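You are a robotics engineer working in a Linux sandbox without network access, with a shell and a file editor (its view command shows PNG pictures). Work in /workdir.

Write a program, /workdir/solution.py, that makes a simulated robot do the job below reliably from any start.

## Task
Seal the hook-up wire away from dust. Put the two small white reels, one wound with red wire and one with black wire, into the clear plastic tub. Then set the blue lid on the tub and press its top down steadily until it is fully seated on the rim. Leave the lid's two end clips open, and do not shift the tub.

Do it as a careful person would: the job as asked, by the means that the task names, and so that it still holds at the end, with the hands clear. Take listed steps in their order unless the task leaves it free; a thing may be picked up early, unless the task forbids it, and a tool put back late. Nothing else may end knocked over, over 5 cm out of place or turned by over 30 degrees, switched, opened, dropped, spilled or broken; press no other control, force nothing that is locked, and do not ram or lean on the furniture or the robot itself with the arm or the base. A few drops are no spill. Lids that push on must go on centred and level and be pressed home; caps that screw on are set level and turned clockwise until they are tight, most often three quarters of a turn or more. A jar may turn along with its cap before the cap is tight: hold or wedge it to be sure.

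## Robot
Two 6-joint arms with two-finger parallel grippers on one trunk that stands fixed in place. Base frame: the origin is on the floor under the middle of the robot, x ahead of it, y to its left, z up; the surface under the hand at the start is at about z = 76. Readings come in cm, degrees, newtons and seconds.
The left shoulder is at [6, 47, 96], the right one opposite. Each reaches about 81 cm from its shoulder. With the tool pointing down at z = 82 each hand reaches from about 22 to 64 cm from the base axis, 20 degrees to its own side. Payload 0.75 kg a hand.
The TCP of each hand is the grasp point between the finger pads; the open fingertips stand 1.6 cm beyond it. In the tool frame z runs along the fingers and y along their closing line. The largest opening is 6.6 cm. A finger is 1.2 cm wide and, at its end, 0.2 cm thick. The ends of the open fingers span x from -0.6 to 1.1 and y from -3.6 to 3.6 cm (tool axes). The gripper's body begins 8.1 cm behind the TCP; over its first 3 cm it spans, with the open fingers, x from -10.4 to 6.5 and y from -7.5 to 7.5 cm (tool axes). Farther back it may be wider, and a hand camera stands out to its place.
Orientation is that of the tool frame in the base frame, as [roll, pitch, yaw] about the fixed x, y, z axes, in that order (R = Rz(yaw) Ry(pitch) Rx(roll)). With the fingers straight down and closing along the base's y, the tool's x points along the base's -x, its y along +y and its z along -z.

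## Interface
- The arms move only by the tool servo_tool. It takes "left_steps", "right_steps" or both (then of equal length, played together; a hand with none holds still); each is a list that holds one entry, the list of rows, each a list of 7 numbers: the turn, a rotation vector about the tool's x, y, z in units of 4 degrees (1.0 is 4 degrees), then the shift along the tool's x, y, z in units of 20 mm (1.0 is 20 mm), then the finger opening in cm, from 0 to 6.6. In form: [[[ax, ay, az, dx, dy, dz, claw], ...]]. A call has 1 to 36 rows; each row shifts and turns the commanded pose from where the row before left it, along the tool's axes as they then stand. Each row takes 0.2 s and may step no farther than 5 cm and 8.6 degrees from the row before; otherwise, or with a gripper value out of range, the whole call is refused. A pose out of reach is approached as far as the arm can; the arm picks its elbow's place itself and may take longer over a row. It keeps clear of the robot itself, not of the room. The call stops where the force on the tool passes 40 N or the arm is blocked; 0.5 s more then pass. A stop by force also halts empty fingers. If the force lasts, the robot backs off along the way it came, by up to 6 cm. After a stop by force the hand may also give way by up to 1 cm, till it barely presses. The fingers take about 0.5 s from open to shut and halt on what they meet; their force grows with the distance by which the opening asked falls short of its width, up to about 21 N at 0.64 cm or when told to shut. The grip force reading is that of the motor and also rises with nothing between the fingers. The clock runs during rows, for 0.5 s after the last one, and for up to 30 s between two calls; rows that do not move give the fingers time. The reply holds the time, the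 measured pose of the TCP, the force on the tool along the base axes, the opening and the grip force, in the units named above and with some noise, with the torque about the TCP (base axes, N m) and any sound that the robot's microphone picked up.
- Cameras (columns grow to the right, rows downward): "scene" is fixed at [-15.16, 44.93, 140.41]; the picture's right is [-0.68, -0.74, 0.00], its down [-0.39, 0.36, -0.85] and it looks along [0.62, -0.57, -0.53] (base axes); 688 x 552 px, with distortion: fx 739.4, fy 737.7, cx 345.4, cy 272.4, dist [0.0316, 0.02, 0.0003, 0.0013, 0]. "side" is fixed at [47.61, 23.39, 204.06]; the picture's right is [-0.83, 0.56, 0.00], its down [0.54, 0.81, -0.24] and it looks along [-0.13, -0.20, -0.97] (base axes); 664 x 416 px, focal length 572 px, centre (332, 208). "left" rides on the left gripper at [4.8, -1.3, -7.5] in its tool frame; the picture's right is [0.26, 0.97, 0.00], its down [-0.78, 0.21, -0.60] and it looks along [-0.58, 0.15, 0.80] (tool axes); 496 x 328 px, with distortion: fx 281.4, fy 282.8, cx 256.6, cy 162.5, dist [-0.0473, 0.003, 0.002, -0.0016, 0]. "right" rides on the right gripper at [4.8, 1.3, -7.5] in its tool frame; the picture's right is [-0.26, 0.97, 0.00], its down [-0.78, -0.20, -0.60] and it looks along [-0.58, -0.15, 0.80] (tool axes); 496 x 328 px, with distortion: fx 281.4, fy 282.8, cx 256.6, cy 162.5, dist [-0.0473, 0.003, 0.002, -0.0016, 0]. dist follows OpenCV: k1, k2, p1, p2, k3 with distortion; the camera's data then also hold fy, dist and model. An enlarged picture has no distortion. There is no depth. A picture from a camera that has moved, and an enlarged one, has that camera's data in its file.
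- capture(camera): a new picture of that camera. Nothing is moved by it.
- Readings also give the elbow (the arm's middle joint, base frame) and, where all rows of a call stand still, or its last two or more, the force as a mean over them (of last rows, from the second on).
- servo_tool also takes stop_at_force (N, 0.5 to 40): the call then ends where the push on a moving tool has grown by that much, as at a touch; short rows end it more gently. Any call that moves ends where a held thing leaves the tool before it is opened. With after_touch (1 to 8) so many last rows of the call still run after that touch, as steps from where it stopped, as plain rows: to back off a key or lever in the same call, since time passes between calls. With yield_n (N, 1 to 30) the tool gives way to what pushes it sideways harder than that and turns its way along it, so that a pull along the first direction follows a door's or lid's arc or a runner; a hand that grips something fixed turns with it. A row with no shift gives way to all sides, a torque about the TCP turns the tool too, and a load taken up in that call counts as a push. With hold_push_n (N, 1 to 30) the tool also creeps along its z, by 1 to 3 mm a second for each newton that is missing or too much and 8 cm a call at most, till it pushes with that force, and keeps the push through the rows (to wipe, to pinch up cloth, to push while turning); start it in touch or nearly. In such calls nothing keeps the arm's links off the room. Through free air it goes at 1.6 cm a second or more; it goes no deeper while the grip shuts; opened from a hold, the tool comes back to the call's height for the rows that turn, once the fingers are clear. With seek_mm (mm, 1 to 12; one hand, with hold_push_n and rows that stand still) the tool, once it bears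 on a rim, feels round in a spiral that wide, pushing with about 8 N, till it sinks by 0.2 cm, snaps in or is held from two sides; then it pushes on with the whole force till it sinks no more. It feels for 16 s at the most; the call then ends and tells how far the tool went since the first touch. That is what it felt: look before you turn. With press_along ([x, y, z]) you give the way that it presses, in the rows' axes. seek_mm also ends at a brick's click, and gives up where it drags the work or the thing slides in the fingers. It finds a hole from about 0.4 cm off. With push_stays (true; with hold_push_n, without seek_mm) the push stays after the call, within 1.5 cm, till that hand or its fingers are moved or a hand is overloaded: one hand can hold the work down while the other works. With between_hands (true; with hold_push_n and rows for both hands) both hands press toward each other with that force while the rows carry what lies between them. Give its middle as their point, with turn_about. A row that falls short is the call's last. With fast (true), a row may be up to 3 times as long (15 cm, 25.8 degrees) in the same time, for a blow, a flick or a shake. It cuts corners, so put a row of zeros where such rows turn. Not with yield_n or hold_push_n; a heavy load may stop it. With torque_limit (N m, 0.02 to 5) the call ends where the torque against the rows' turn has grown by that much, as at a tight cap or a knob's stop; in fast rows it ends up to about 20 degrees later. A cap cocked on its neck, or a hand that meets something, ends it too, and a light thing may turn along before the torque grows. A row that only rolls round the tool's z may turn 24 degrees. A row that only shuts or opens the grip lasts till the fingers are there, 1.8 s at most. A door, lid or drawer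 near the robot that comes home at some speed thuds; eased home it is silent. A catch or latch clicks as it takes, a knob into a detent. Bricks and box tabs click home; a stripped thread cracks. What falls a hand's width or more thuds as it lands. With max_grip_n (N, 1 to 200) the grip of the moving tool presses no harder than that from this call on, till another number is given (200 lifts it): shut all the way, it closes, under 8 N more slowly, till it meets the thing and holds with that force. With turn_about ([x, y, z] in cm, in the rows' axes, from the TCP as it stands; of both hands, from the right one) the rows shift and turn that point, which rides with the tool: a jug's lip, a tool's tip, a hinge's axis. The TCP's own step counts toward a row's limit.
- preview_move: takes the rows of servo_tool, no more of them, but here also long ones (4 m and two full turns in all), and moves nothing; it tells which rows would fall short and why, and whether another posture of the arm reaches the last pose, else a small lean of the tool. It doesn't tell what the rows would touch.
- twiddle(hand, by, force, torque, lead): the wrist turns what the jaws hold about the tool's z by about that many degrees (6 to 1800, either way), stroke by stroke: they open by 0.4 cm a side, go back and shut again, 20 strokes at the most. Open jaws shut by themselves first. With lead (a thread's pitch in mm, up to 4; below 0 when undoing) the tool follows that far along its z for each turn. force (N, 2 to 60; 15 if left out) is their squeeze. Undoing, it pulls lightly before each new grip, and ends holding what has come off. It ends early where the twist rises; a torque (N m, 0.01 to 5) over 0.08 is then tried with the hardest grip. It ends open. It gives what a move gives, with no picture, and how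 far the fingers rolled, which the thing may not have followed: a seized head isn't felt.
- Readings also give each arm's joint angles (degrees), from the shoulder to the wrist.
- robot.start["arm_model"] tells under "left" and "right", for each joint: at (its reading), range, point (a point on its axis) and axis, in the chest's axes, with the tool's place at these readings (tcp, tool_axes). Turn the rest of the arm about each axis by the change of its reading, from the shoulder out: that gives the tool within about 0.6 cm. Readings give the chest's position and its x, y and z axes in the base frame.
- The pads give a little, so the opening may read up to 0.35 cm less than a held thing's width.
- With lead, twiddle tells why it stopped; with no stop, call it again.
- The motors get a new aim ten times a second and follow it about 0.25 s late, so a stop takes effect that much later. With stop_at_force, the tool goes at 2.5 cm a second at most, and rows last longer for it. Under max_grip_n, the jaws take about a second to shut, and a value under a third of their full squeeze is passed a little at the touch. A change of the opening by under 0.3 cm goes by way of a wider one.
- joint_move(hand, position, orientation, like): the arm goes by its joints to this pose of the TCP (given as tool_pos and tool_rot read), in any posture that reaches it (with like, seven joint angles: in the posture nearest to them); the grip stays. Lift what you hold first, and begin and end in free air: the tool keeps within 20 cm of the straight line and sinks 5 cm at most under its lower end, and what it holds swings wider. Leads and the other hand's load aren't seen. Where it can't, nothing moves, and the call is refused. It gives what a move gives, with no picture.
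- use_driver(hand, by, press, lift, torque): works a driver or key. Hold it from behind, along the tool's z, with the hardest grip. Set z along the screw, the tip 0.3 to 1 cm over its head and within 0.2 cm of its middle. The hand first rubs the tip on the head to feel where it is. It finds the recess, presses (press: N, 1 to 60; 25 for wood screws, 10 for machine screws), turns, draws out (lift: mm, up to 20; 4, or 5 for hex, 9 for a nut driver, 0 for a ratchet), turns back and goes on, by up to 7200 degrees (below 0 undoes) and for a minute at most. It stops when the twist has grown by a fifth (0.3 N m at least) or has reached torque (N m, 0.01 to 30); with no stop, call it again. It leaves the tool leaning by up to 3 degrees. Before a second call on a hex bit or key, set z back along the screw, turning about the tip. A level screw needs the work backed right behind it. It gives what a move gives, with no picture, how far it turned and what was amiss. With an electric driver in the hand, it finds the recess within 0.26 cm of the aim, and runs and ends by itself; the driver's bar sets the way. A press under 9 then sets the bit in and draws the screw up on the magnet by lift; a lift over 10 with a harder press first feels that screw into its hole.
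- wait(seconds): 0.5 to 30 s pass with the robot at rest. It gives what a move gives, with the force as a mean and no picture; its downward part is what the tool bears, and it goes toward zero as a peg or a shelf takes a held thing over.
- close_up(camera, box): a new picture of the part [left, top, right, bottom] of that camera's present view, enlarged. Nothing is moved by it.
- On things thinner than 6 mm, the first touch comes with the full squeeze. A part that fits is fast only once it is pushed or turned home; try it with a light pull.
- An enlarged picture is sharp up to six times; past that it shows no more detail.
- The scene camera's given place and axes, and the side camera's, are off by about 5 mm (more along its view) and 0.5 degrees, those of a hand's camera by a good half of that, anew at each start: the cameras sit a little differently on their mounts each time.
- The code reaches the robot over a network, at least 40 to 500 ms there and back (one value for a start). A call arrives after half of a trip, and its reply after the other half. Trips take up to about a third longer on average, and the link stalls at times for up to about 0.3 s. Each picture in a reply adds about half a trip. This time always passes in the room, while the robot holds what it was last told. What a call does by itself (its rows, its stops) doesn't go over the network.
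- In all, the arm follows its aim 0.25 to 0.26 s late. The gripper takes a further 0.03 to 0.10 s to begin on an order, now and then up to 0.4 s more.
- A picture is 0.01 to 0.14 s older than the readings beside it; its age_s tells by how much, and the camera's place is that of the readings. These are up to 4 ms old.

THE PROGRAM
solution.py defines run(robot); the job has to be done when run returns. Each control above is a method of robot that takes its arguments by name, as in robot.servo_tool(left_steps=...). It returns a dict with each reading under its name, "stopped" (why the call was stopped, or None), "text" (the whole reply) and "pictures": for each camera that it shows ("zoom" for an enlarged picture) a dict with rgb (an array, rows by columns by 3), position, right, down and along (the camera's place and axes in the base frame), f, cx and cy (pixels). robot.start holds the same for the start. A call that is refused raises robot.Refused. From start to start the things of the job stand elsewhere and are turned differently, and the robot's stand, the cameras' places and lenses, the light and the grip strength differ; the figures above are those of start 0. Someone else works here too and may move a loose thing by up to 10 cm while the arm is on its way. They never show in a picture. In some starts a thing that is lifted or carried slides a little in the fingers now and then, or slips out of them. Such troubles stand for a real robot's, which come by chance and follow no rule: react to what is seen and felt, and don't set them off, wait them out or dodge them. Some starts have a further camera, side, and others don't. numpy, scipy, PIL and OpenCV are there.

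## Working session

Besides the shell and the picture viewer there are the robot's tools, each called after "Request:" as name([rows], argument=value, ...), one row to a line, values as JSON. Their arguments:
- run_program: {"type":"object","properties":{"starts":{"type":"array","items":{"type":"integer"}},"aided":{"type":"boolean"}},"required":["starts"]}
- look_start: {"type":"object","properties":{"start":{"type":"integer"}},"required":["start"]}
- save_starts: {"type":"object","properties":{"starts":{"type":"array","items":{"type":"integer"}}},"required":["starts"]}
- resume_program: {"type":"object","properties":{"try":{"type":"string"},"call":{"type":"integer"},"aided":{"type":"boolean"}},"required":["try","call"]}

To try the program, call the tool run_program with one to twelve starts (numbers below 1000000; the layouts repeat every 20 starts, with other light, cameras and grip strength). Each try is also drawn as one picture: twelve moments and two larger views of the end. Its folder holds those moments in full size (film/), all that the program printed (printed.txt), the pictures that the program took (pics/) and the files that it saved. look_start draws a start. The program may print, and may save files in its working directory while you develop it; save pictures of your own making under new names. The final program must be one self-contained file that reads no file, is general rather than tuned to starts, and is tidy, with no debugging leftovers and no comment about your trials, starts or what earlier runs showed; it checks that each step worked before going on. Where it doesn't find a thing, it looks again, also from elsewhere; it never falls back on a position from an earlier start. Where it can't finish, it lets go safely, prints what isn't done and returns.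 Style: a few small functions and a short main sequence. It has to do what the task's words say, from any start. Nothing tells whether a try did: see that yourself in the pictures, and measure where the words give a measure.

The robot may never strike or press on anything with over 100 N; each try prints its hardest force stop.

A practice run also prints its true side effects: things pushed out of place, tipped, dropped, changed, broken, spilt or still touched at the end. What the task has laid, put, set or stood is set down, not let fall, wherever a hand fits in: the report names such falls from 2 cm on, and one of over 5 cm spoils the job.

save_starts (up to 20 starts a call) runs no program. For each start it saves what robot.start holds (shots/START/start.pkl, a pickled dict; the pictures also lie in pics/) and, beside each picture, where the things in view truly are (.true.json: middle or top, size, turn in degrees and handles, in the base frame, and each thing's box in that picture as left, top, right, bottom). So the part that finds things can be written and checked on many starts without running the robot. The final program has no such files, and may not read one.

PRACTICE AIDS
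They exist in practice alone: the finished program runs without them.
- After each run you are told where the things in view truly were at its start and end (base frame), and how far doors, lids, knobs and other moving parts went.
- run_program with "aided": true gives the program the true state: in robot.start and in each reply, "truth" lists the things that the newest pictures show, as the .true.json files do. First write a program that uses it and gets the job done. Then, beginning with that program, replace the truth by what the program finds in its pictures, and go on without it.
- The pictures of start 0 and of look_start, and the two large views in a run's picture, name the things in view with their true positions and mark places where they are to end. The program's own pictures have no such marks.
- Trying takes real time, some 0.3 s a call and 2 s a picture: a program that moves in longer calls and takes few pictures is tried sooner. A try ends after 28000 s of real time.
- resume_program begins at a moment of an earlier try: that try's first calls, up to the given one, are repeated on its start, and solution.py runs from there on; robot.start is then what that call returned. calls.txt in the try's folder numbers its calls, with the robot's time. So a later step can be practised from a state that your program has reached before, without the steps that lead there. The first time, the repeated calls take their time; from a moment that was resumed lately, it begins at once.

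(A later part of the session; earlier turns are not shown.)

View /workdir/runs/041_start4030/film.png

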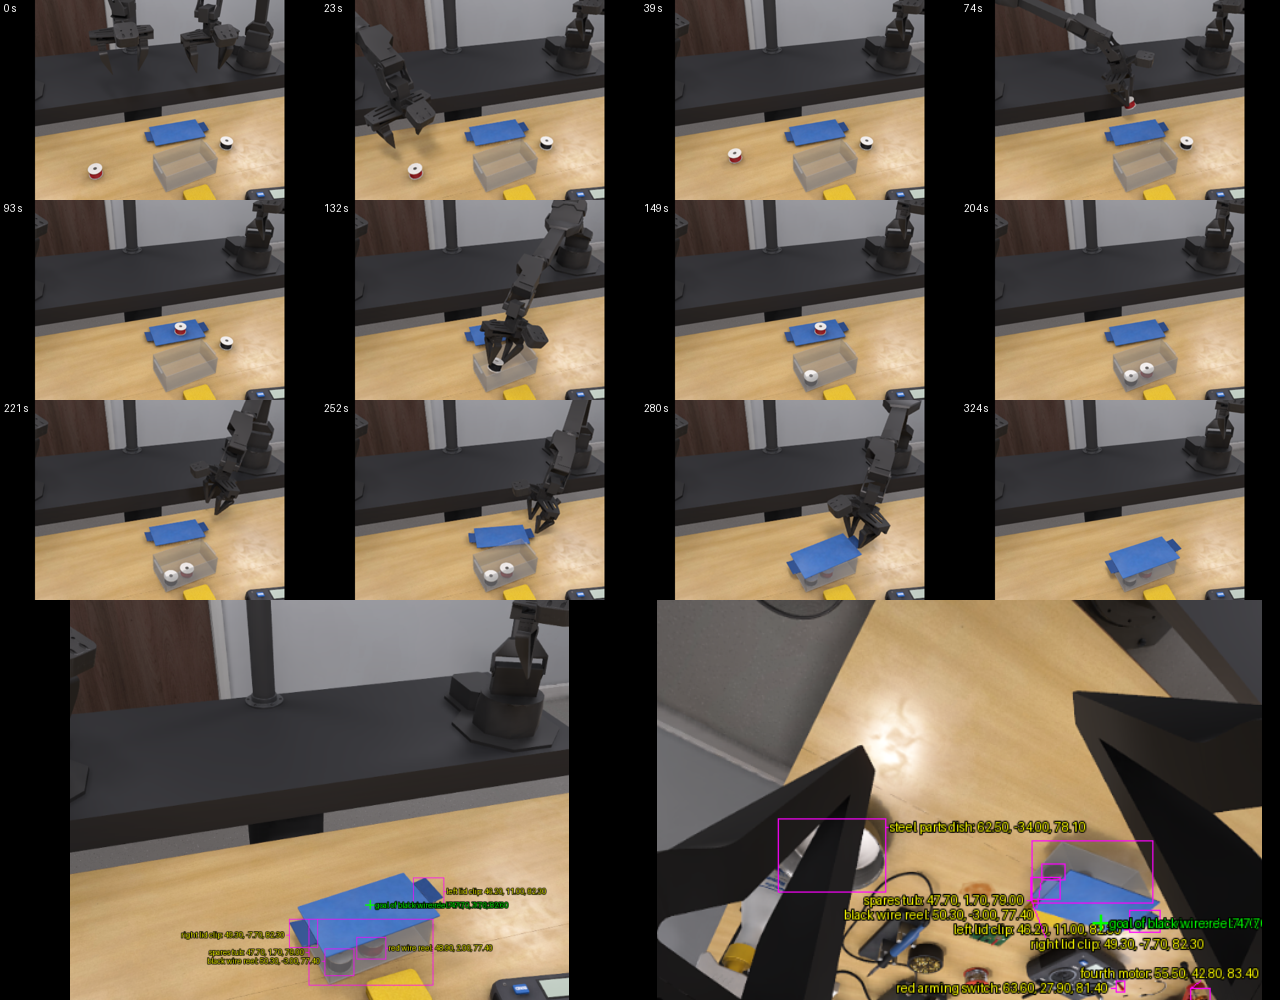

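View /workdir/runs/041_start4034/film.png

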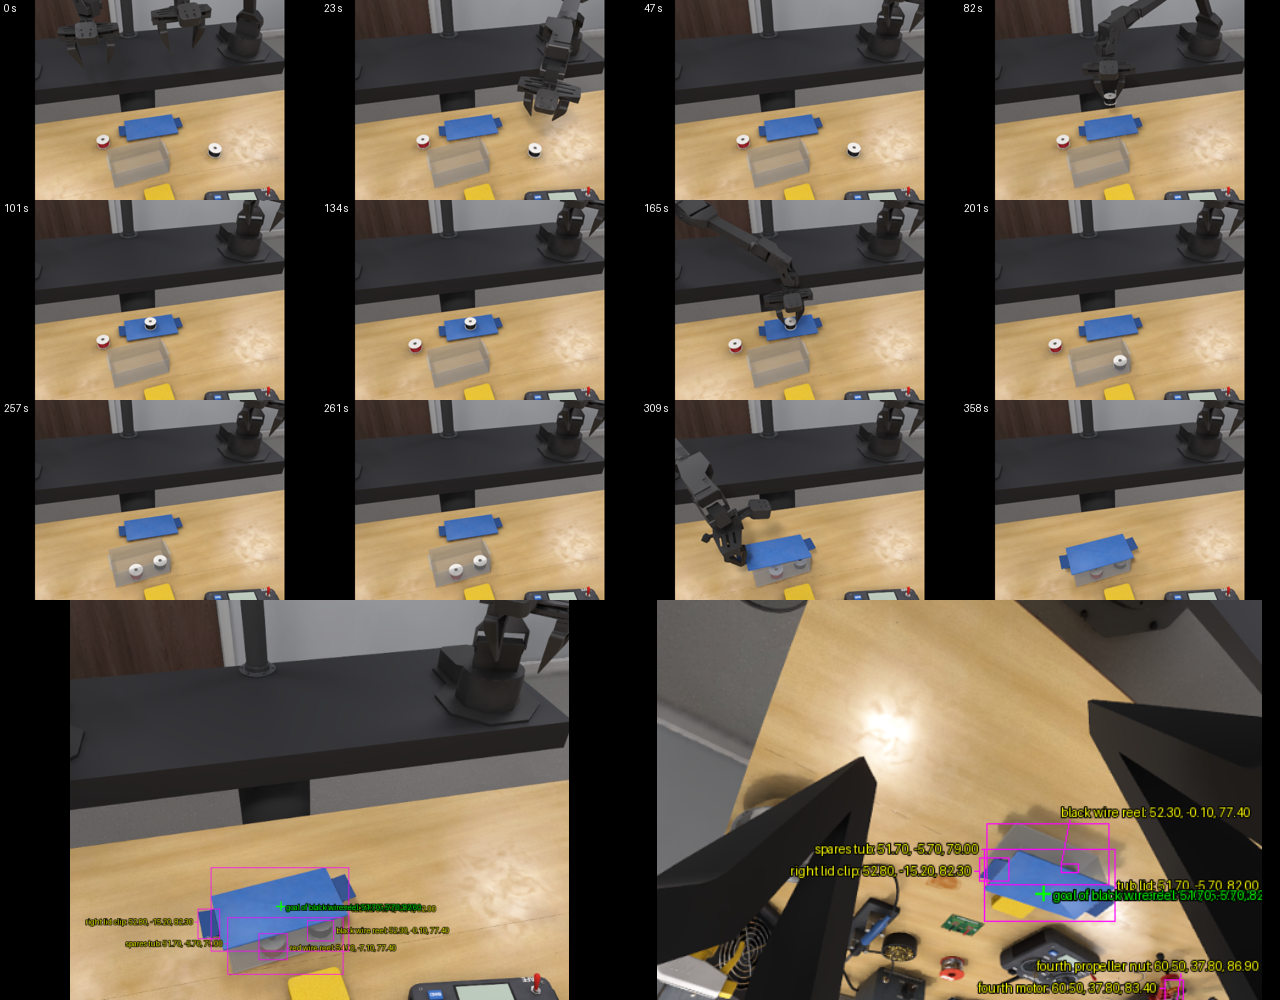

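```bash
cd /workdir && sed -n 1,440p solution.py
```

```text
"""Put the two wire reels into the clear tub, set the blue lid on it and press it home.

Lengths are in cm and angles in degrees. A pose is a 4 x 4 matrix in the base frame.
Things are found by fitting their outlines to pictures: roughly with the fixed cameras,
then exactly with the camera of the hand that works on them.
"""
from collections import namedtuple
from contextlib import suppress
from functools import partial
from itertools import product

import cv2
import numpy as np
from numpy.linalg import inv, norm, solve
from scipy.ndimage import gaussian_filter1d
from scipy.spatial.distance import cdist
from scipy.spatial.transform import Rotation

TABLE = 76.0
CARRY = TABLE + 11  # the height at which things are carried
# Half sizes. A thing's origin is its middle and its x runs along its length.
TUB = np.array([7.7, 4.2, 3.0])
LID = np.array([8.4, 4.6, 0.125])
CLIP = np.array([1.0, 2.2, 0.08])
REEL = np.array([1.875, 1.875, 1.175])
OPEN, AROUND_REEL, OFF_REEL, SHUT = 6.6, 5.6, 4.3, 0.0  # finger openings


class Trouble(Exception):
    """A step did not go as planned."""


class ForceStop(Trouble):
    """A move ended at the force limit."""


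# ---------------------------------------------------------------- geometry

def pose(at=(0, 0, 0), turn=(0, 0, 0)):
    T = np.eye(4)
    T[:3, :3] = Rotation.from_rotvec(turn, degrees=True).as_matrix()
    T[:3, 3] = at
    return T


def up(height):
    return pose((0, 0, height))


def yawed(angle):
    return pose(turn=(0, 0, angle))


def apply(T, points):
    return np.asarray(points, float) @ T[:3, :3].T + T[:3, 3]


def turn_of(T):
    return Rotation.from_matrix(T[:3, :3]).as_rotvec(degrees=True)


def twist(T):
    return np.r_[T[:3, 3], turn_of(T)]


def gap(start, end):
    """Shift and turn, along the base axes, that lead from one pose to another."""
    return np.r_[end[:3, 3] - start[:3, 3], turn_of(end @ inv(start))]


def moved(T, by):
    return pose(T[:3, 3] + by[:3], by[3:]) @ pose(turn=turn_of(T))


def apart(a, b):
    return norm(a[:2, 3] - b[:2, 3])


def turned_like(T, other):
    """The pose of a thing with two like ends, taken the same way round as another."""
    return T if T[:, 0] @ other[:, 0] > 0 else T @ yawed(180)


def tilt(T):
    return np.degrees(np.arccos(np.clip(T[2, 2], -1, 1)))


def bearing(v):
    return np.degrees(np.arctan2(v[1], v[0]))


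def corners(half):
    return np.array(list(product((-1, 1), repeat=3))) * half


# ---------------------------------------------------------------- shapes
# A mark is four points: one on an edge, one just along it and one on each face beside it.

def marks_at(points, *directions):
    return np.stack([points] + [points + 0.02 * np.asarray(d) for d in directions], axis=1)


def line_marks(a, b, face, other_face, spacing=0.5):
    return marks_at(np.linspace(a, b, int(norm(b - a) / spacing) + 2)[1:-1], b - a, face, other_face)


def box_marks(half):
    marks = []
    for k, a, b in product(range(3), (1, -1), (1, -1)):
        u, v, w = np.roll(np.diag(half), k, axis=0)
        marks.append(line_marks(a * u + b * v - w, a * u + b * v + w, -a * u, -b * v))
    return np.concatenate(marks)


def tub_marks():
    marks = box_marks(TUB)
    return marks[(abs(marks[:, 0, 1]) > 2.9) | (marks[:, 0, 2] < 0)]  # ledges blur the rim's ends


def lid_marks():
    plate = box_marks(LID)
    clip = apply(pose((9.5, 0, 0.13), (0, -10, 0)), box_marks(CLIP))
    clip = clip[clip[:, 0, 0] > LID[0] + 0.4]
    return np.concatenate([plate[abs(plate[:, 0, 1]) > CLIP[1] + 0.3], clip, apply(yawed(180), clip)])


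def reel_marks():
    """The upper flange and its hole, which is a little wider in one flange than in the other."""
    out = np.array([yawed(a)[:3, 0] for a in range(0, 360, 12)])
    along, top = np.cross(out, (0, 0, 1)), (0, 0, REEL[2])
    hole = marks_at(0.52 * out + top, along, out, out)
    return np.concatenate([marks_at(REEL[0] * out + top, along, -out, -out), hole[::2]])


def wire_marks():
    """The wire of a reel that lies on its side, seen from above. The origin is as high as a standing reel's."""
    out = np.array([pose(turn=(0, a, 0))[:3, 2] for a in range(-180, 180, 15)])
    axis, middle = np.array([0, 0.98, 0]), np.array([0, 0, REEL[0] - REEL[2]])
    facets = out - np.roll(out, 1, axis=0), out - np.roll(out, -1, axis=0)
    sides = [marks_at(middle + 1.68 * out + k * axis, axis, -facets[0], -facets[1]) for k in np.linspace(-0.6, 0.6, 5)]
    top = out[out[:, 2] > 0.4]
    flanges = [marks_at(middle + 1.76 * top + end, np.cross(top, axis), -end, -end) for end in (axis, -axis)]
    return np.concatenate(sides + flanges)


def finger_corners(height, opening=OPEN):
    """The corners of a finger at a height over its tip: inner back and front, then outer back and front."""
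    inner, outer = np.array([(0.47, -0.02, 0), (0.47, 0.22, 0)]) + height * np.array([(0.34, 0.08, 1), (0.21, 0.42, 1)])
    return np.array([inner * (-1, 1, 1), inner, outer * (-1, 1, 1), outer]) + (0, opening / 2, 0)


def finger_marks():
    tip, above = finger_corners(0), finger_corners(2)
    edges, inside = [(tip[0], tip[1]), (tip[1], above[1]), (tip[2], above[2])], above.mean(axis=0)
    finger = np.concatenate([line_marks(a, b, inside - a, inside - a, 0.18) for a, b in edges])
    return np.concatenate([finger, finger * (1, -1, 1)])


def warmth(rgb):
    return (rgb[..., 0] - rgb[..., 2]) / (rgb[..., 0] + rgb[..., 2] + 20)


def blueness(rgb):
    return np.clip(-warmth(rgb), -0.05, 0.3)


def greyness(rgb):
    """The clear tub greys what is behind it; against blue or black that cannot be told."""
    grey = -abs(warmth(rgb)) - 0.15 * np.log(rgb[..., 0] + 20)
    return np.where((warmth(rgb) < -0.15) | (rgb.max(axis=2) < 50), np.nan, grey)


# A shape's image of a picture is higher on the shape than beside it, by about its contrast.
# Its edges are sought within its reach at first, and within its leeway at last.
Shape = namedtuple("Shape", "name count marks image contrast reach heights yaws leeway", defaults=[0])
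TUBS = Shape("tub", 1, tub_marks(), greyness, 0.1, 1.5, [TUB[2]], range(0, 180, 10))
LIDS = Shape("lid", 1, lid_marks(), blueness, 0.2, 2.0, [0.575, 6.13], range(0, 180, 10))
REELS = Shape("reel", 2, reel_marks(), lambda rgb: rgb.min(axis=2), 30, 0.6, [REEL[2]], [0], 0.18)
LYING = Shape("reel", 2, wire_marks(), lambda rgb: -np.minimum(rgb[..., 1], 120), 50, 0.6, [REEL[2]], range(0, 180, 20))
FINGERS = Shape("fingers", 1, finger_marks(), lambda rgb: -np.minimum(rgb.max(axis=2), 150), 40, 0.7, [], [])
# How far a fit may stray from its guess: x, y, z and the turns about them.
STANDING = (3, 3, 0.2, 0.3, 0.3, 10)
LEVEL = (3, 3, 1, 0.3, 0.3, 0.3)
SLIDING = (3, 3, 0.04, 0.1, 0.1, 0.3)
TURNING = (3, 3, 1, 0.3, 0.3, 20)
LEANING = (3, 3, 1, 15, 15, 0.3)
PINCHED = (1, 0.01, 0.5, 2, 5, 3)
LOOSE = (3, 3, 2, 5, 5, 10)
TUMBLED = (5, 5, 5, 20, 20, 20)
SURE = 0.86  # the support at which one picture settles a search


# ---------------------------------------------------------------- seeing

class View:
    """An undistorted picture with its camera's pose. Pixels that tell nothing are NaN."""

    def __init__(self, picture):
        self.f, self.centre = picture["f"], np.array([picture["cx"], picture["cy"]])
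        self.rgb = np.array(picture["rgb"], np.float32)
        if picture.get("dist") is not None:
            ideal, real = (np.array([[self.f, 0, self.centre[0]], [0, fy, self.centre[1]], [0, 0, 1]])
                           for fy in (self.f, picture["fy"]))
            source, _ = cv2.initUndistortRectifyMap(real, np.array(picture["dist"], float), None, ideal,
                                                    self.rgb.shape[1::-1], cv2.CV_32FC2)
            self.rgb = sample(self.rgb, source)
        axes = np.column_stack([picture["right"], picture["down"], picture["along"]])
        self.pose = pose(picture["position"], turn_of(axes))

    def pixels(self, rays):
        scale = self.f / np.maximum(rays[..., 2], 0.5)
        return np.stack([rays[..., k] * scale + float(self.centre[k]) for k in (0, 1)], axis=-1)

    def project(self, points):
        return self.pixels(apply(inv(self.pose), points))

    def hide(self, points):
        cv2.fillConvexPoly(self.rgb, cv2.convexHull(self.project(points).astype(np.int32)), [np.nan] * 3)


def sample(image, pixels):
    return cv2.remap(image, pixels.astype(np.float32), None, cv2.INTER_LINEAR, borderValue=[np.nan] * 3)


def outline(view, marks):
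    """Each mark's pixel, the outward normal there, and whether it lies on the silhouette."""
    at, ahead, *faces = np.moveaxis(view.project(marks), 1, 0)
    normal = (ahead - at)[:, ::-1] * (1, -1)
    side, other_side = (np.sign(np.sum(normal * (at - face), axis=1)) for face in faces)
    return at, normal * (side / (norm(normal, axis=1) + 1e-9))[:, None], side == other_side


def find_edges(image, at, out, reach):
    """The nearest clear drop of the image along each normal, its size, and whether the mark is in sight."""
    steps = np.arange(-reach - 3, reach + 3.1, 0.25)
    across = at[:, None] + steps[:, None] * out[:, None]
    strip = np.mean([sample(image, across + k * out[:, None, ::-1] * (1, -1)) for k in range(-2, 3)], axis=0)
    drop = -14 * gaussian_filter1d(strip, 4, order=1, truncate=3)
    peaks = np.where((drop >= np.roll(drop, 1, axis=1)) & (drop >= np.roll(drop, -1, axis=1)), drop, 0)
    nearness = np.clip(1 - (steps / (reach + 2)) ** 2, 0, 1)
    best = np.arange(len(at)), np.argmax(np.tanh(peaks / 2) * nearness, axis=1)
    return across[best], peaks[best], np.isfinite(drop[:, len(steps) // 2])


def fit(shape, view, guess, slack, in_sight=0.6):
    """The pose near the guess that fits the picture, and the share of the outline that bears it out."""
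    image, T, prior = shape.image(view.rgb) / shape.contrast, guess, np.diag(np.array(slack, float) ** -2)
    for span in shape.reach * np.array([1, 0.7, 0.5, 0.3, 0.2, 0.1, 0, 0]):
        reach = np.clip(max(span, shape.leeway) * view.f / norm(T[:3, 3] - view.pose[:3, 3]), 2.5, 60)
        at, out, silhouette = outline(view, apply(T, shape.marks))
        edge, drop, seen = find_edges(image, at, out, reach)
        nudged = [apply(T @ pose(d[:3], d[3:]), shape.marks[:, 0]) for d in 0.01 * np.eye(7, 6)]
        *others, miss = np.sum((edge - view.project(nudged)) * out, axis=-1) / (0.3 * reach)
        J, step = (miss - others).T / 0.01, np.zeros(6)
        for _ in range(5):
            weighted = J.T * silhouette * np.clip(drop, 0, 1) / (1 + (miss - J @ step) ** 2)
            step = solve(weighted @ J + prior, weighted @ miss + prior @ twist(inv(T) @ guess))
        T = T @ pose(step[:3], step[3:])
    glare = sample(view.rgb, (at + 3 * out)[None])[0].min(axis=1) > 215
    seen &= silhouette & ~glare
    return T, np.sum(seen & (drop > 0.35) & (abs(miss) < 2)) / max(seen.sum(), in_sight * silhouette.sum())


def scan(shape, view):
    """The likeliest rough poses of a level shape on or over the table."""
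    cells = np.mgrid[15:90, -100:100, :1].reshape(3, -1).T
    cells = np.concatenate([cells + (0, 0, TABLE + height) for height in shape.heights])
    cells = cells[np.all(abs(view.project(cells) - view.centre) < view.centre, axis=1)]
    if not len(cells):
        return []
    image, guesses = cv2.GaussianBlur(shape.image(view.rgb), (3, 3), 0) / shape.contrast, []
    rays = apply(inv(view.pose), cells).astype(np.float32)
    for yaw in shape.yaws:
        turn = (inv(view.pose) @ yawed(yaw))[:3, :3]
        at, *others = np.moveaxis(shape.marks[::1 + len(shape.marks) // 60] @ turn.T, 1, 0).astype(np.float32)
        along, *faces = others - at
        side, other_side = (rays @ n.T + np.sum(at * n, axis=1) > 0 for n in np.cross(along, faces))
        inward = 0.6 * sum(faces) / norm(sum(faces), axis=1, keepdims=True)
        inner, outer = (sample(image, view.pixels(rays[:, None] + (at + d))) for d in (inward, -inward))
        score = np.mean(np.nan_to_num(inner - outer).clip(-1, 2), axis=1, where=side == other_side)
        guesses += [(pose(cells[k], (0, 0, yaw)), score[k]) for k in np.argsort(-score)[:200 // len(shape.yaws)]]
    return distinct(guesses)[:4]


def distinct(finds, least=-np.inf):
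    """The poses of (pose, score) pairs, best first, without those that score too little or repeat a better one."""
    kept = []
    for T, score in sorted(finds, key=lambda find: -find[1]):
        if score >= least and all(apart(T, other) > 3 for other in kept):
            kept.append(T)
    return kept


def find(shape, view, slack, hints=(), in_sight=0.5):
    """Poses at which the picture may show a shape, each with its support."""
    return [fit(shape, view, guess, slack, in_sight) for guess in [*hints, *scan(shape, view)]]


def sightings(shape, view, slack):
    """Finds of a thing that rests as usual, and with less credit those of one that has tumbled."""
    finds = find(shape, view, slack, in_sight=0.4)
    if shape is LIDS:
        finds += [(T, support - 0.03) for T, support in find(LIDS, view, TUMBLED)]
    if shape is REELS:
        finds += [(T, support - 0.12) for T, support in find(LYING, view, slack, in_sight=0.9)]
    return finds


def track(shape, view, last, slack, within, in_sight=0.5):
    """The pose of a thing that should be within so many cm of where it last was."""
    hints = [last @ pose(0.8 * shape.reach * np.array([x, y, 0])) for x, y in product((0, 1, -1), repeat=2)]
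    nearby = [T for T in distinct(find(shape, view, slack, hints, in_sight), 0.7) if apart(T, last) < 16]
    for T in sorted(nearby[:shape.count], key=lambda T: apart(T, last)):
        if apart(T, last) < within:
            return turned_like(T, last)
    raise Trouble(f"the {shape.name} is not where it was")


# ---------------------------------------------------------------- hands
# A hand's frame lies between its fingertips, with z up the fingers and x the way its camera looks.

TIPS = pose((0.42, 0, 1.55), (0, 180, 0))
WRIST = (0, 0, 21.5)
# From shoulder to wrist. A stretched arm's friction reads as a large force.
EASY_REACH, FULL_REACH, ARM_LENGTH = 54.5, 58.5, 60.6
# For each joint: by how much its aim usually leads it when it turns either way, and its stiffness in N m / rad.
PLAY = np.array([[-0.1, -1.9, -0.15, -0.2, -0.35, -0.1], [0.1, 0.3, 0.35, 0.05, 0.05, 0.15]])
MOST_PLAY = PLAY + [[-1.8], [1.8]]
STIFFNESS = np.array([43, 265, 227, 10, 37, 10])
# From a hand's pose to others from which it can look again.
ASIDE = [pose((-2, 2 * side, 3), (0, 0, -12 * side)) for side in (1, -1)]
HIGHER = [up(2), up(4)]


class Hand:
    def __init__(self, robot, side):
        self.robot, self.side, self.reply = robot, side, robot.start
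        self.model = robot.start["arm_model"][side]
        self.chest = np.array(robot.start["chest position"])
        self.shoulder = self.chest + self.model["point"][1]
        self.outward = np.sign(self.shoulder[1])
        self.aim, self.play, self.opening, self.heard_snap = self.reading(), PLAY.copy(), OPEN, False
        self.error = np.zeros(6)  # from where the motors say the hand is to where it is seen to be
        self.mount = None  # the camera's pose in the hand's frame
        self.load = self.origin = self.hold = None  # the shape it holds, where that lay, and the hand's pose on it

    def call(self, control, **arguments):
        reply = getattr(self.robot, control)(**arguments)
        self.heard_snap |= "snap" in reply["text"]
        if control != "capture":
            self.reply = reply
        if reply.get("stopped"):
            self.aim = self.reading()
            raise (ForceStop if "force" in reply["stopped"] else Trouble)(reply["stopped"])
        return reply

    def read(self, name):
        return self.reply[f"{self.side}_{name}"]

    def reading(self):
        turn = Rotation.from_euler("xyz", self.read("tool_rot"), degrees=True).as_rotvec(degrees=True)
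        return pose(self.read("tool_pos"), turn) @ TIPS

    def pose(self):
        return moved(self.reading(), self.error)

    def holds(self):
        return self.opening == SHUT and self.read("opening") > 1

    def arm(self, T):
        """From the shoulder to the wrist of a hand at T."""
        return apply(moved(T, -self.error), WRIST) - self.shoulder

    def wrist_bend(self, T):
        """By how much more steeply than the forearm a hand at T points down."""
        arm = self.arm(T)
        ahead, _, upward = yawed(-bearing(arm))[:3] @ T[:, 2]
        forearm = np.arcsin(arm[2] / norm(arm)) - np.arccos(min(1, norm(arm) / ARM_LENGTH))
        return np.degrees(forearm + np.arctan2(upward, -ahead))

    def eased(self, T, reach=0):
        """A pose in free air, drawn in towards the shoulder where the arm would have to stretch."""
        arm = self.arm(T)
        return pose(arm * (1, 1, 0) * min(0, max(reach, EASY_REACH) / norm(arm) - 1)) @ T

    def over(self, T, height):
        return self.eased(T @ up(height), norm(self.arm(T)))

    def jacobian(self):
        T, columns, tips = pose(self.chest), [], self.reading()[:3, 3]
        for axis, point, zero, angle in zip(*map(self.model.get, ("axis", "point", "at")), self.read("joint angles")):
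            if any(axis):
                way = T[:3, :3] @ axis
                columns.append([*np.radians(np.cross(way, tips - apply(T, point))), *way])
                T = T @ pose(point, np.multiply(axis, angle - zero)) @ inv(pose(point))
        return np.transpose(columns)

    def lag(self):
        """By how much each joint trails its aim."""
        J = self.jacobian()
        spread = (J * np.ptp(PLAY, axis=0) ** 2).T
        return spread @ solve(J @ spread + 0.007 * np.eye(6), gap(self.reading(), self.aim))

    def send(self, *aims, step=2.5):
        """Move the arm's aim in straight lines through some poses, by so many cm a row."""
        path = [twist(self.aim)]
        for end in map(twist, aims):
            way = end - path[-1]
            path += list(np.linspace(path[-1], end, int(max(norm(way[:3]), norm(way[3:]) / 3) / step) + 2)[1:])
        tools = [pose(p[:3], p[3:]) @ inv(TIPS) for p in path]
        steps = [twist(inv(a) @ b) for a, b in zip(tools, tools[1:])]
        rows = [np.r_[s[3:] / 4, s[:3] / 2, self.opening].tolist() for s in steps]
        for k in range(0, len(rows), 36):
            self.call("servo_tool", **{f"{self.side}_steps": [rows[k:k + 36]]})
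        self.aim = aims[-1]

    def approach(self, target, step):
        """Send the aim ahead of a pose by as much as each joint's friction takes, and learn how much that was."""
        now, J = self.reading(), self.jacobian()
        need = solve(J, gap(now, target))
        turning, edge = abs(need) > 0.2, ((need > 0).astype(int), range(6))
        lag = self.lag()
        lead = J @ np.clip(np.where(turning, self.play[edge], lag), *MOST_PLAY)
        lead += np.clip(gap(now, self.aim) - J @ lag, -0.3, 0.3)
        self.send(moved(now, lead), moved(target, lead), step=step)
        if norm(gap(now, target)) < 15:
            self.play[edge] += 0.6 * turning * (np.clip(self.lag(), *MOST_PLAY) - self.play[edge])

    def go(self, target, within=0.8, step=2.5, tries=3):
        for _ in range(tries):
            way = gap(self.pose(), target)
            distance = max(norm(way[:3]), norm(way[3:]) / 4)
            if distance < within:
                return
            with suppress(ForceStop):
                self.approach(moved(target, -self.error), min(step, 0.5 + distance / 3))
        if norm(gap(self.pose(), target)[:3]) > within + 1:
            self.aim, self.play = self.reading(), PLAY.copy()
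            raise Trouble(f"the {self.side} hand did not get where it was sent")
```

```bash
cd /workdir && sed -n 441,869p solution.py
```

```text
    def withdraw(self):
        """Back out along the fingers until the hand is well above the tub's rim."""
        T = self.pose()
        if T[2, 3] < TABLE + 9:
            self.go(self.over(T, (TABLE + 11 - T[2, 3]) / T[2, 2]), step=1)

    def aloft(self, x, y, yaw):
        return pose((x, y * self.outward, TABLE + 26), (0, 0, yaw * self.outward))

    def grip(self, opening):
        tries, self.opening = 3 * (opening != self.opening), opening
        for _ in range(tries):
            with suppress(ForceStop):
                return self.send(self.aim)

    def view(self):
        """A picture from the hand's camera, without the fingers. The first one tells how the camera sits."""
        view = View(self.call("capture", camera=self.side)["pictures"][self.side])
        if self.mount is None:
            self.mount = inv(fit(FINGERS, view, self.reading(), [0.3] * 6)[0]) @ view.pose
        view.pose = self.pose() @ self.mount
        finger = np.concatenate([finger_corners(height, self.read("opening")) for height in (0, 6)])
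        for side in (1, -1):
            view.hide(apply(self.pose(), finger * (1, side, 1)))
        return view

    def look(self, see, elsewhere=ASIDE):
        """What a function sees in the hand's view or, failing that, in its views from elsewhere."""
        start = self.pose()
        for offset in elsewhere:
            with suppress(Trouble):
                return see(self.view())
            self.go(self.eased(start @ offset, norm(self.arm(start))), step=1)
        return see(self.view())

    def view_load(self):
        """A picture that also tells how the load now lies in the fingers."""
        view, held = self.view(), self.load._replace(marks=apply(inv(self.hold), self.load.marks))
        seen, support = fit(held, view, self.pose(), PINCHED, 0.4)
        if support > 0.7:
            self.hold = self.hold @ inv(seen) @ self.pose()
        if self.load is LIDS and (support < 0.7 or tilt(inv(seen) @ self.pose()) > 16):
            raise Trouble("the lid has slid in the fingers")
        return view

    def align(self, view, tub, slack, within, in_sight):
        """Learn the hand's error from where its camera sees the tub, and give back the view set right."""
        seen = track(TUBS, view, tub, slack, within, in_sight)
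        error = gap(self.reading(), tub @ inv(seen) @ self.pose())
        if norm(error[:3]) > 4 or norm(error[3:]) > 15:
            raise Trouble("the tub is not where it was")
        self.error, view.pose = error, tub @ inv(seen) @ view.pose
        return view


# ---------------------------------------------------------------- planning

CLIP_GRIP = pose((-9.63, 0, -0.22), (0, -15, 0))  # across an end clip, in the lid's frame
SEAT = up(TUB[2] + LID[2])  # the seated lid, in the tub's frame
HOVER = pose((-2, 0, 11))  # from a grip to a good view of it
LEANS = [pose(turn=(x, y, 0)) for x in (0, 12, -12, 24, -24) for y in (0, -10, -20, -28) if np.hypot(x, y) < 32]
TUB_EDGES = box_marks(TUB)[:, 0]
Plan = namedtuple("Plan", "merit pose")


def clearance(T, points, opening):
    """How far the nearest point lies outside the fingers and body of a hand at T."""
    x, y, z = apply(inv(T), points).T
    span = opening / 2 + 0.2 + np.minimum(0.5 * z, 2.6)
    fingers = np.max([abs(x) - 0.5 - 0.4 * z, abs(y) - span, -z], axis=0)
    body = np.max([abs(x - 2.35) - 8.45, abs(y) - 7.5, 9.65 - z], axis=0)
    return np.minimum(fingers, body).min()


def choose(hand, options, obstacles, opening, liking=lambda T: 0):
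    """The best of some hand poses: easy for the arm, clear of the obstacles and upright."""
    def merit(T):
        facing = abs((bearing(T[:, 0]) - bearing(hand.arm(T)) + 180) % 360 - 180)
        if facing > 115 or abs(bearing(T[:, 0])) > 165:
            return -np.inf
        stretch = np.interp(norm(hand.arm(T)), (46, EASY_REACH, FULL_REACH, 160), (0, 0.1, 0.5, 100))
        straight_wrist = max(0, 32 - hand.wrist_bend(T)) ** 2 / 300
        crowding = np.exp(-clearance(T, obstacles, opening))
        return 1 - crowding - stretch - straight_wrist - tilt(T) / 200 - facing / 2000 + liking(T)

    return max((Plan(merit(T), T) for T in options), key=lambda plan: plan.merit)


def plan_reel_grip(bench, hand, reel, every=10):
    turns = product(range(0, 360, every), range(-30, 11, 10))
    options = [reel @ yawed(yaw) @ pose(turn=(0, lean, 0)) for yaw, lean in turns]
    others = [apply(other, REELS.marks[:, 0]) for other in bench.loose if apart(other, reel) > 3.5]
    obstacles = np.concatenate([bench.tub_edges(), apply(bench.lid, LIDS.marks[:, 0]), *others])
    return choose(hand, options, obstacles, AROUND_REEL)


def plan_reel_release(bench, hand):
    """A hand pose inside the tub; the first reel goes towards an end, to leave room for the second."""
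    def room_left(T):
        return 0 if bench.stowed else 0.5 - 1.5 * np.exp(-0.35 * abs((inv(bench.tub) @ T)[0, 3]))

    spots = [pose((x, y, 2.2 - TUB[2])) for x, y in product(np.arange(-4.5, 4.6, 0.5), (0, 0.7, -0.7, 1.3, -1.3))]
    spots = [spot for spot in spots if all(apart(spot, reel) > 4.2 for reel in bench.stowed)]
    options = [bench.tub @ spot @ side @ lean for spot, side, lean in product(spots, map(yawed, (90, -90)), LEANS)]
    inside = np.concatenate([TUB_EDGES * (0.97, 0.95, 1), *(apply(T, REELS.marks[:, 0]) for T in bench.stowed)])
    return choose(hand, options, apply(bench.tub, inside), OFF_REEL, room_left)


def plan_clip_grip(bench, hand, lid):
    return choose(hand, [lid @ yawed(yaw) @ CLIP_GRIP for yaw in (0, 180)], bench.tub_edges(), OPEN)


def plan_seat(bench, hand):
    """The lid's pose on the tub, turned the way round that suits the hand."""
    return plan_clip_grip(bench, hand, bench.tub @ SEAT).pose @ inv(CLIP_GRIP)


# ---------------------------------------------------------------- the bench

# Places high over the table, as x, y and yaw for the left hand.
BERTHS = [(28, 36, -50), (14, 24, -80)]
LOOKOUTS = [(28, 36, -50), (38, 20, -100), (36, 40, 30)]


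class Bench:
    """What is known of the things: the tub, the lid, the loose reels and, in the tub's frame, the stowed ones."""

    def __init__(self, robot):
        scene = View(robot.start["pictures"]["scene"])
        self.robot, self.hands, self.lid_hand = robot, [Hand(robot, "left"), Hand(robot, "right")], None
        self.tub, self.lid, self.loose, self.stowed = distinct(find(TUBS, scene, STANDING))[0], None, [], []
        self.line_of_sight = np.linspace(scene.pose[:2, 3], self.tub[:2, 3])

    def tub_edges(self):
        return apply(self.tub, TUB_EDGES * (1.08, 1, 1))  # with the ledges at its ends

    def tub_is_open(self):
        return apart(self.lid, self.tub) > 8

    def lid_snapped(self):
        return any(hand.heard_snap for hand in self.hands)

    def park(self, hand):
        """Take a hand to where it does not hide the things from the scene camera."""
        berths = [hand.aloft(*berth) for berth in BERTHS]
        hand.withdraw()
        hand.go(max(berths, key=lambda T: min(22, *norm(self.line_of_sight - T[:2, 3], axis=1))), 2.5)

    def views(self):
        """Pictures from ever more places, each with the slack that its camera's pose calls for."""
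        for camera in ("scene", "side"):
            if camera in self.robot.start["pictures"]:
                yield View(self.hands[0].call("capture", camera=camera)["pictures"][camera]), STANDING
        for lookout, hand in product(LOOKOUTS, self.hands):
            hand.go(hand.aloft(*lookout), 2.5)
            view = hand.view()
            self.park(hand)
            yield view, LOOSE

    def search(self, shape, known=()):
        """Where the things of a shape are. The longer the search goes on, the less support will do."""
        def beyond_reach(T):
            return max(0, min(apart(T, pose(hand.shoulder)) for hand in self.hands) - 64)

        finds = [(T, SURE) for T in known]
        for k, (view, slack) in enumerate(self.views()):
            finds += [(T, support - 0.03 * beyond_reach(T)) for T, support in sightings(shape, view, slack)]
            things = distinct(finds, SURE - 0.015 * k)
            if len(things) >= shape.count:
                return things[:shape.count]
        raise Trouble(f"cannot find the {shape.name}")

    def find_tub(self):
        self.tub = turned_like(standing(self.search(TUBS)[0], TUB), self.tub)

    def survey(self):
        self.find_tub()
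        self.lid = self.search(LIDS)[0]
        reels = [standing(T, REEL) for T in self.search(REELS, [self.tub @ T for T in self.stowed])]
        self.loose = [T for T in reels if not is_in(T, self.tub)]
        self.stowed = [inv(self.tub) @ T for T in reels if is_in(T, self.tub)]


def standing(T, half):
    return pose((*T[:2, 3], TABLE + half[2]), (0, 0, bearing(T[:, 0])))


def is_in(reel, tub):
    return np.all(abs((inv(tub) @ reel)[:2, 3]) < TUB[:2])


# ---------------------------------------------------------------- handling

def inspect_tub(bench, hand, height=7):
    """Look into the open tub, align the hand with it and note where the reels lie in it."""
    hand.grip(OPEN)
    hand.go(hand.eased(plan_seat(bench, hand) @ up(height) @ CLIP_GRIP))
    view = hand.look(lambda view: hand.align(view, bench.tub, LOOSE, 6, 0.3))
    seen = [inv(bench.tub) @ T for T in distinct(sightings(REELS, view, STANDING), 0.78) if is_in(T, bench.tub)]
    bench.stowed = distinct([(T, 0) for T in seen + bench.stowed])[:len(bench.stowed)]


def pick_up(bench, hand, shape, thing, plan, slack, opening):
    """Close in on a thing, looking at it on the way, and lift it."""
    for _ in range(4):
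        grip = plan(bench, hand, thing).pose
        hold = inv(turned_like(thing, grip)) @ grip
        hand.go(hand.eased(grip @ HOVER))
        thing = hand.look(lambda view: track(shape, view, grip @ inv(hold), slack, 5))
        if apart(thing @ hold, grip) < 1.2:
            break
    hand.grip(opening)
    hand.go(hand.over(thing @ hold, 8))
    hand.go(thing @ hold @ up(3.5), 0.4, step=1)
    thing = hand.look(lambda view: track(shape, view, thing, slack, 1.5), HIGHER)
    for height in (1.8, 0.6, 0):
        hand.go(thing @ hold @ up(height), 0.2, tries=2)
    hand.load, hand.origin, hand.hold = shape, thing, hold
    hand.grip(SHUT)
    hand.go(hand.eased(up(CARRY - thing[2, 3]) @ hand.pose(), norm(hand.arm(hand.pose()))), step=1)
    if not hand.holds():
        raise Trouble(f"the {shape.name} is not in the hand")
    hand.view_load()


def put_down(hand, target, opening):
    """Lower the hand along its fingers to a pose, let go and back out."""
    hand.go(hand.over(target, 9), step=1.5)
    for height in (6, 3, 1.2, 0):
        hand.go(hand.over(target, height), 0.3, step=0.7, tries=2)
    hand.grip(opening)
    hand.withdraw()


def put_back(bench, hand):
    """Set the load down where it came from, or beside that if the tub has come too near."""
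    def room(T):
        return cdist(apply(T, hand.load.marks[:, 0]), bench.tub_edges()).min()

    spot, needed = up(0.4) @ hand.origin, min(3, room(hand.origin) - 1)
    hand.withdraw()
    hand.go(hand.eased(up(CARRY - spot[2, 3]) @ spot @ hand.hold), step=1.5)
    with suppress(Trouble):
        bench.find_tub()
    while room(spot) < needed:
        spot[1, 3] += hand.outward
    put_down(hand, spot @ hand.hold, AROUND_REEL)


def clear_hands(bench):
    for hand in bench.hands:
        if hand.holds():
            put_back(bench, hand)
        bench.park(hand)
        hand.grip(OPEN)


# ---------------------------------------------------------------- the reels

# Standing, leaning on something and lying on its side: the shape, its slack and the angle between its grips.
REEL_POSTURES = [(REELS, LEVEL, 10), (REELS, LEANING, 10), (LYING, TURNING, 90)]


def reel_posture(reel, view):
    for least, (shape, slack, every) in product((0.9, 0.7), REEL_POSTURES):
        for seen in distinct(find(shape, view, slack, [reel]), least):
            if apart(seen, reel) < 3.5:
                return seen, shape, slack, every
    raise Trouble("the reel is not where it was")


def pick_reel(bench, hand, reel):
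    """See how a reel rests and pick it up to suit."""
    hand.go(hand.eased(plan_reel_grip(bench, hand, reel).pose @ HOVER))
    seen, shape, slack, every = hand.look(partial(reel_posture, reel))
    pick_up(bench, hand, shape, seen, partial(plan_reel_grip, every=every), slack, AROUND_REEL)


def set_reel(hand, release, floor, opening):
    """Let go of the reel at a planned hand pose, raised or lowered to suit how the reel hangs."""
    reel = release @ inv(hand.hold)
    lowest = reel[2, 3] - REEL[2] * abs(reel[2, 2]) - REEL[0] * norm(reel[:2, 2])
    put_down(hand, up(floor + 0.6 - lowest) @ release, opening)
    return standing(reel, REEL)


def pass_reel(bench, hand, reel):
    """Stand a reel on the lid, where the other hand reaches it."""
    inspect_tub(bench, hand)
    pick_reel(bench, hand, reel)
    release = plan_reel_grip(bench, hand, standing(bench.lid, REEL) @ up(2)).pose
    set_reel(hand, release, TABLE + 0.65, AROUND_REEL)


def stow_reel(bench, hand, reel):
    inspect_tub(bench, hand)
    release = plan_reel_release(bench, hand).pose
    pick_reel(bench, hand, reel)
    hand.go(hand.eased(pose(bench.tub[:3, 3], turn_of(release)) @ pose((-5, 0, 10.5))), step=1.5)
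    view = hand.view_load()
    view.hide(apply(hand.pose() @ inv(hand.hold), corners(REEL)))
    hand.align(view, bench.tub, LOOSE, 3, 0.25)
    bench.stowed.append(inv(bench.tub) @ set_reel(hand, release, TABLE + 0.2, OFF_REEL))
    inspect_tub(bench, hand)


def move_next_reel(bench):
    """Stow the reel that is hardest to stow, or pass it on if the hand that reaches it hardly reaches the tub."""
    def ease(hand, reel):
        return min(plan_reel_grip(bench, hand, reel).merit, releases[hand])

    releases = {hand: plan_reel_release(bench, hand).merit for hand in bench.hands}
    jobs = [(max(bench.hands, key=lambda hand: ease(hand, reel)), reel) for reel in bench.loose]
    hand, reel = min(jobs, key=lambda job: releases[job[0]])
    nearer = max(bench.hands, key=lambda hand: plan_reel_grip(bench, hand, reel).merit)
    if ease(hand, reel) < -0.25 < max(releases.values()) and apart(reel, bench.lid) > 4:
        pass_reel(bench, nearer, reel)
    else:
        stow_reel(bench, hand, reel)


def stow_reels(bench):
    for _ in range(6):
        clear_hands(bench)
        bench.survey()
        if not bench.loose:
            return
        move_next_reel(bench)
    raise Trouble("a reel stays outside the tub")


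# ---------------------------------------------------------------- the lid

# The lid's way into the tub: how far ahead of its seat it is, how far its far end is swung to the left,
# how high its near end is and by how much it is rolled to the left.
WAY_OVER = [(-0.55, -0.5, 4.2, 4), (-0.55, -0.5, 2.8, 4)]
WAY_IN = [(-0.55, -0.5, 2.4, 4), (-0.5, -0.5, 1.4, 4), (-0.3, 0.1, 1.3, 4), (-0.05, 0.3, 1, 0), (0.25, 0.05, 0.25, 0)]


def set_lid(bench, hand):
    """Carry the lid by a clip, dip a far corner of its ribs into the tub, slide it up to the walls and lower it."""
    def slanted(ahead, swing, height, roll):
        corner = pose((-LID[0], TUB[1], 0))
        slant = corner @ pose(turn=(0, 6, 0)) @ pose(turn=(-roll, 0, 0)) @ inv(corner)
        return seat @ pose((ahead, 0.56 * swing, height), (0, 0, 3.35 * swing)) @ slant @ hand.hold

    if bench.tub_is_open():
        inspect_tub(bench, hand, 3)
    pick_up(bench, hand, LIDS, bench.lid, plan_clip_grip, LOOSE, OPEN)
    seat = plan_seat(bench, hand)
    hand.go(hand.eased(slanted(-0.55, 0, 7, 4), FULL_REACH), step=1.2)
    for waypoint in WAY_OVER:
        hand.go(slanted(*waypoint), 0.3, step=0.7)
        hand.align(hand.view_load(), bench.tub, SLIDING, 1.5, 0.15)
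    for waypoint in WAY_IN:
        hand.go(slanted(*waypoint), 0.2, step=0.2, tries=2)
    hand.grip(OPEN)
    hand.withdraw()


def lid_rise(bench, hand):
    """Look at the lid on the tub and tell how far its highest corner stands above its seat."""
    seat = plan_seat(bench, hand)
    hand.grip(OPEN)
    hand.go(hand.eased(seat @ up(5) @ CLIP_GRIP))
    bench.lid = hand.look(lambda view: track(LIDS, view, seat, LOOSE, 3))
    return apply(inv(seat) @ bench.lid, corners(LID * (1, 1, 0)))[:, 2].max()


def press_lid(bench, hand):
    """Press the lid's middle with the shut fingers. The aim leads each joint so that the push stays vertical."""
    top = pose((*bench.lid[:2, 3], TABLE + 2 * TUB[2] + 0.9), (0, 0, bearing(hand.pose()[:, 0])))
    start = choose(hand, [top @ lean for lean in LEANS], bench.tub_edges(), SHUT).pose
    hand.grip(SHUT)
    hand.go(hand.over(start, 4))
    hand.go(up(1.5) @ start, 0.3, step=0.7)
    hand.go(start, 0.3, step=0.5, tries=1)
    J, rest = hand.jacobian(), hand.aim
    per_newton = -J @ np.degrees(np.degrees(J[2]) / 100 / STIFFNESS)
    with suppress(ForceStop):
        for force in (10, 17, 24, 31):
            hand.send(moved(rest, force * per_newton), step=0.2)
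            hand.send(*[hand.aim] * 10)  # hold the push for 2 s
            if bench.lid_snapped() and force > 15:
                break
        hand.send(moved(rest, -22 * per_newton), step=0.4)  # ease off the way the push came
    hand.withdraw()


def close_tub(bench):
    """Set the lid on the tub, anew if it rides on the rim, and press it until it snaps home."""
    def ease(hand):
        return min(plan_clip_grip(bench, hand, T @ up(3)).merit for T in (bench.lid, bench.tub @ SEAT))

    stow_reels(bench)
    if bench.lid_hand is None or bench.tub_is_open():
        bench.lid_hand = max(bench.hands, key=ease)
    hand = bench.lid_hand
    for allowed in (0.42, 0.5, 0.7):
        if not bench.lid_snapped():
            set_lid(bench, hand)
        if lid_rise(bench, hand) < allowed:
            press_lid(bench, hand)
            break
    if not bench.lid_snapped() or lid_rise(bench, hand) > 0.7:
        raise Trouble("the lid has not snapped home")


# ---------------------------------------------------------------- the job

def manage(bench, step, tries):
    """Whether a step came to its end within so many tries."""
    for _ in range(tries):
        try:
            step(bench)
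            return True
        except (Trouble, bench.robot.Refused) as trouble:
            print(f"{step.__name__}: {trouble}")
    return False


def run(robot):
    bench = Bench(robot)
    if not manage(bench, stow_reels, 15):
        print("Not done: the reels are not both in the tub, and the lid is not on.")
    elif not manage(bench, close_tub, 10):
        print("Not done: the lid is not seated on the tub.")
    if not manage(bench, clear_hands, 3):
        print("Not done: the hands are not clear.")
```

```bash
cd /workdir && for d in runs/038_* runs/039_* runs/040_* runs/041_*; do if [ -s $d/printed.txt ]; then echo "== $d"; cat $d/printed.txt; fi; done
```

```text
== runs/038_start910
stow_reels: the reel is not where it was
== runs/038_start912
close_tub: stopped in row 10 (left hand): the held thing left the tool; the commanded pose is now the measured one
== runs/038_start915
close_tub: stopped in row 18 (left hand): the held thing left the tool; the commanded pose is now the measured one
close_tub: the lid is not where it was
close_tub: the right hand did not get where it was sent
== runs/038_start917
stow_reels: the reel is not where it was
== runs/038_start918
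stow_reels: the reel is not where it was
close_tub: stopped in row 11 (left hand): the held thing left the tool; the commanded pose is now the measured one
== runs/039_start903
stow_reels: the reel is not where it was
== runs/039_start904
stow_reels: the reel is not where it was
== runs/041_start4030
stow_reels: the reel is not where it was
close_tub: stopped in row 14 (left hand): the held thing left the tool; the commanded pose is now the measured one
== runs/041_start4032
stow_reels: the reel is not where it was
== runs/041_start4034
stow_reels: stopped in row 11 (left hand): the held thing left the tool; the commanded pose is now the measured one
stow_reels: stopped in row 13 (right hand): the held thing left the tool; the commanded pose is now the measured one
== runs/041_start4035
stow_reels: the reel is not where it was
== runs/041_start4037
stow_reels: the reel is not where it was
== runs/041_start4039
stow_reels: the reel is not where it was
```

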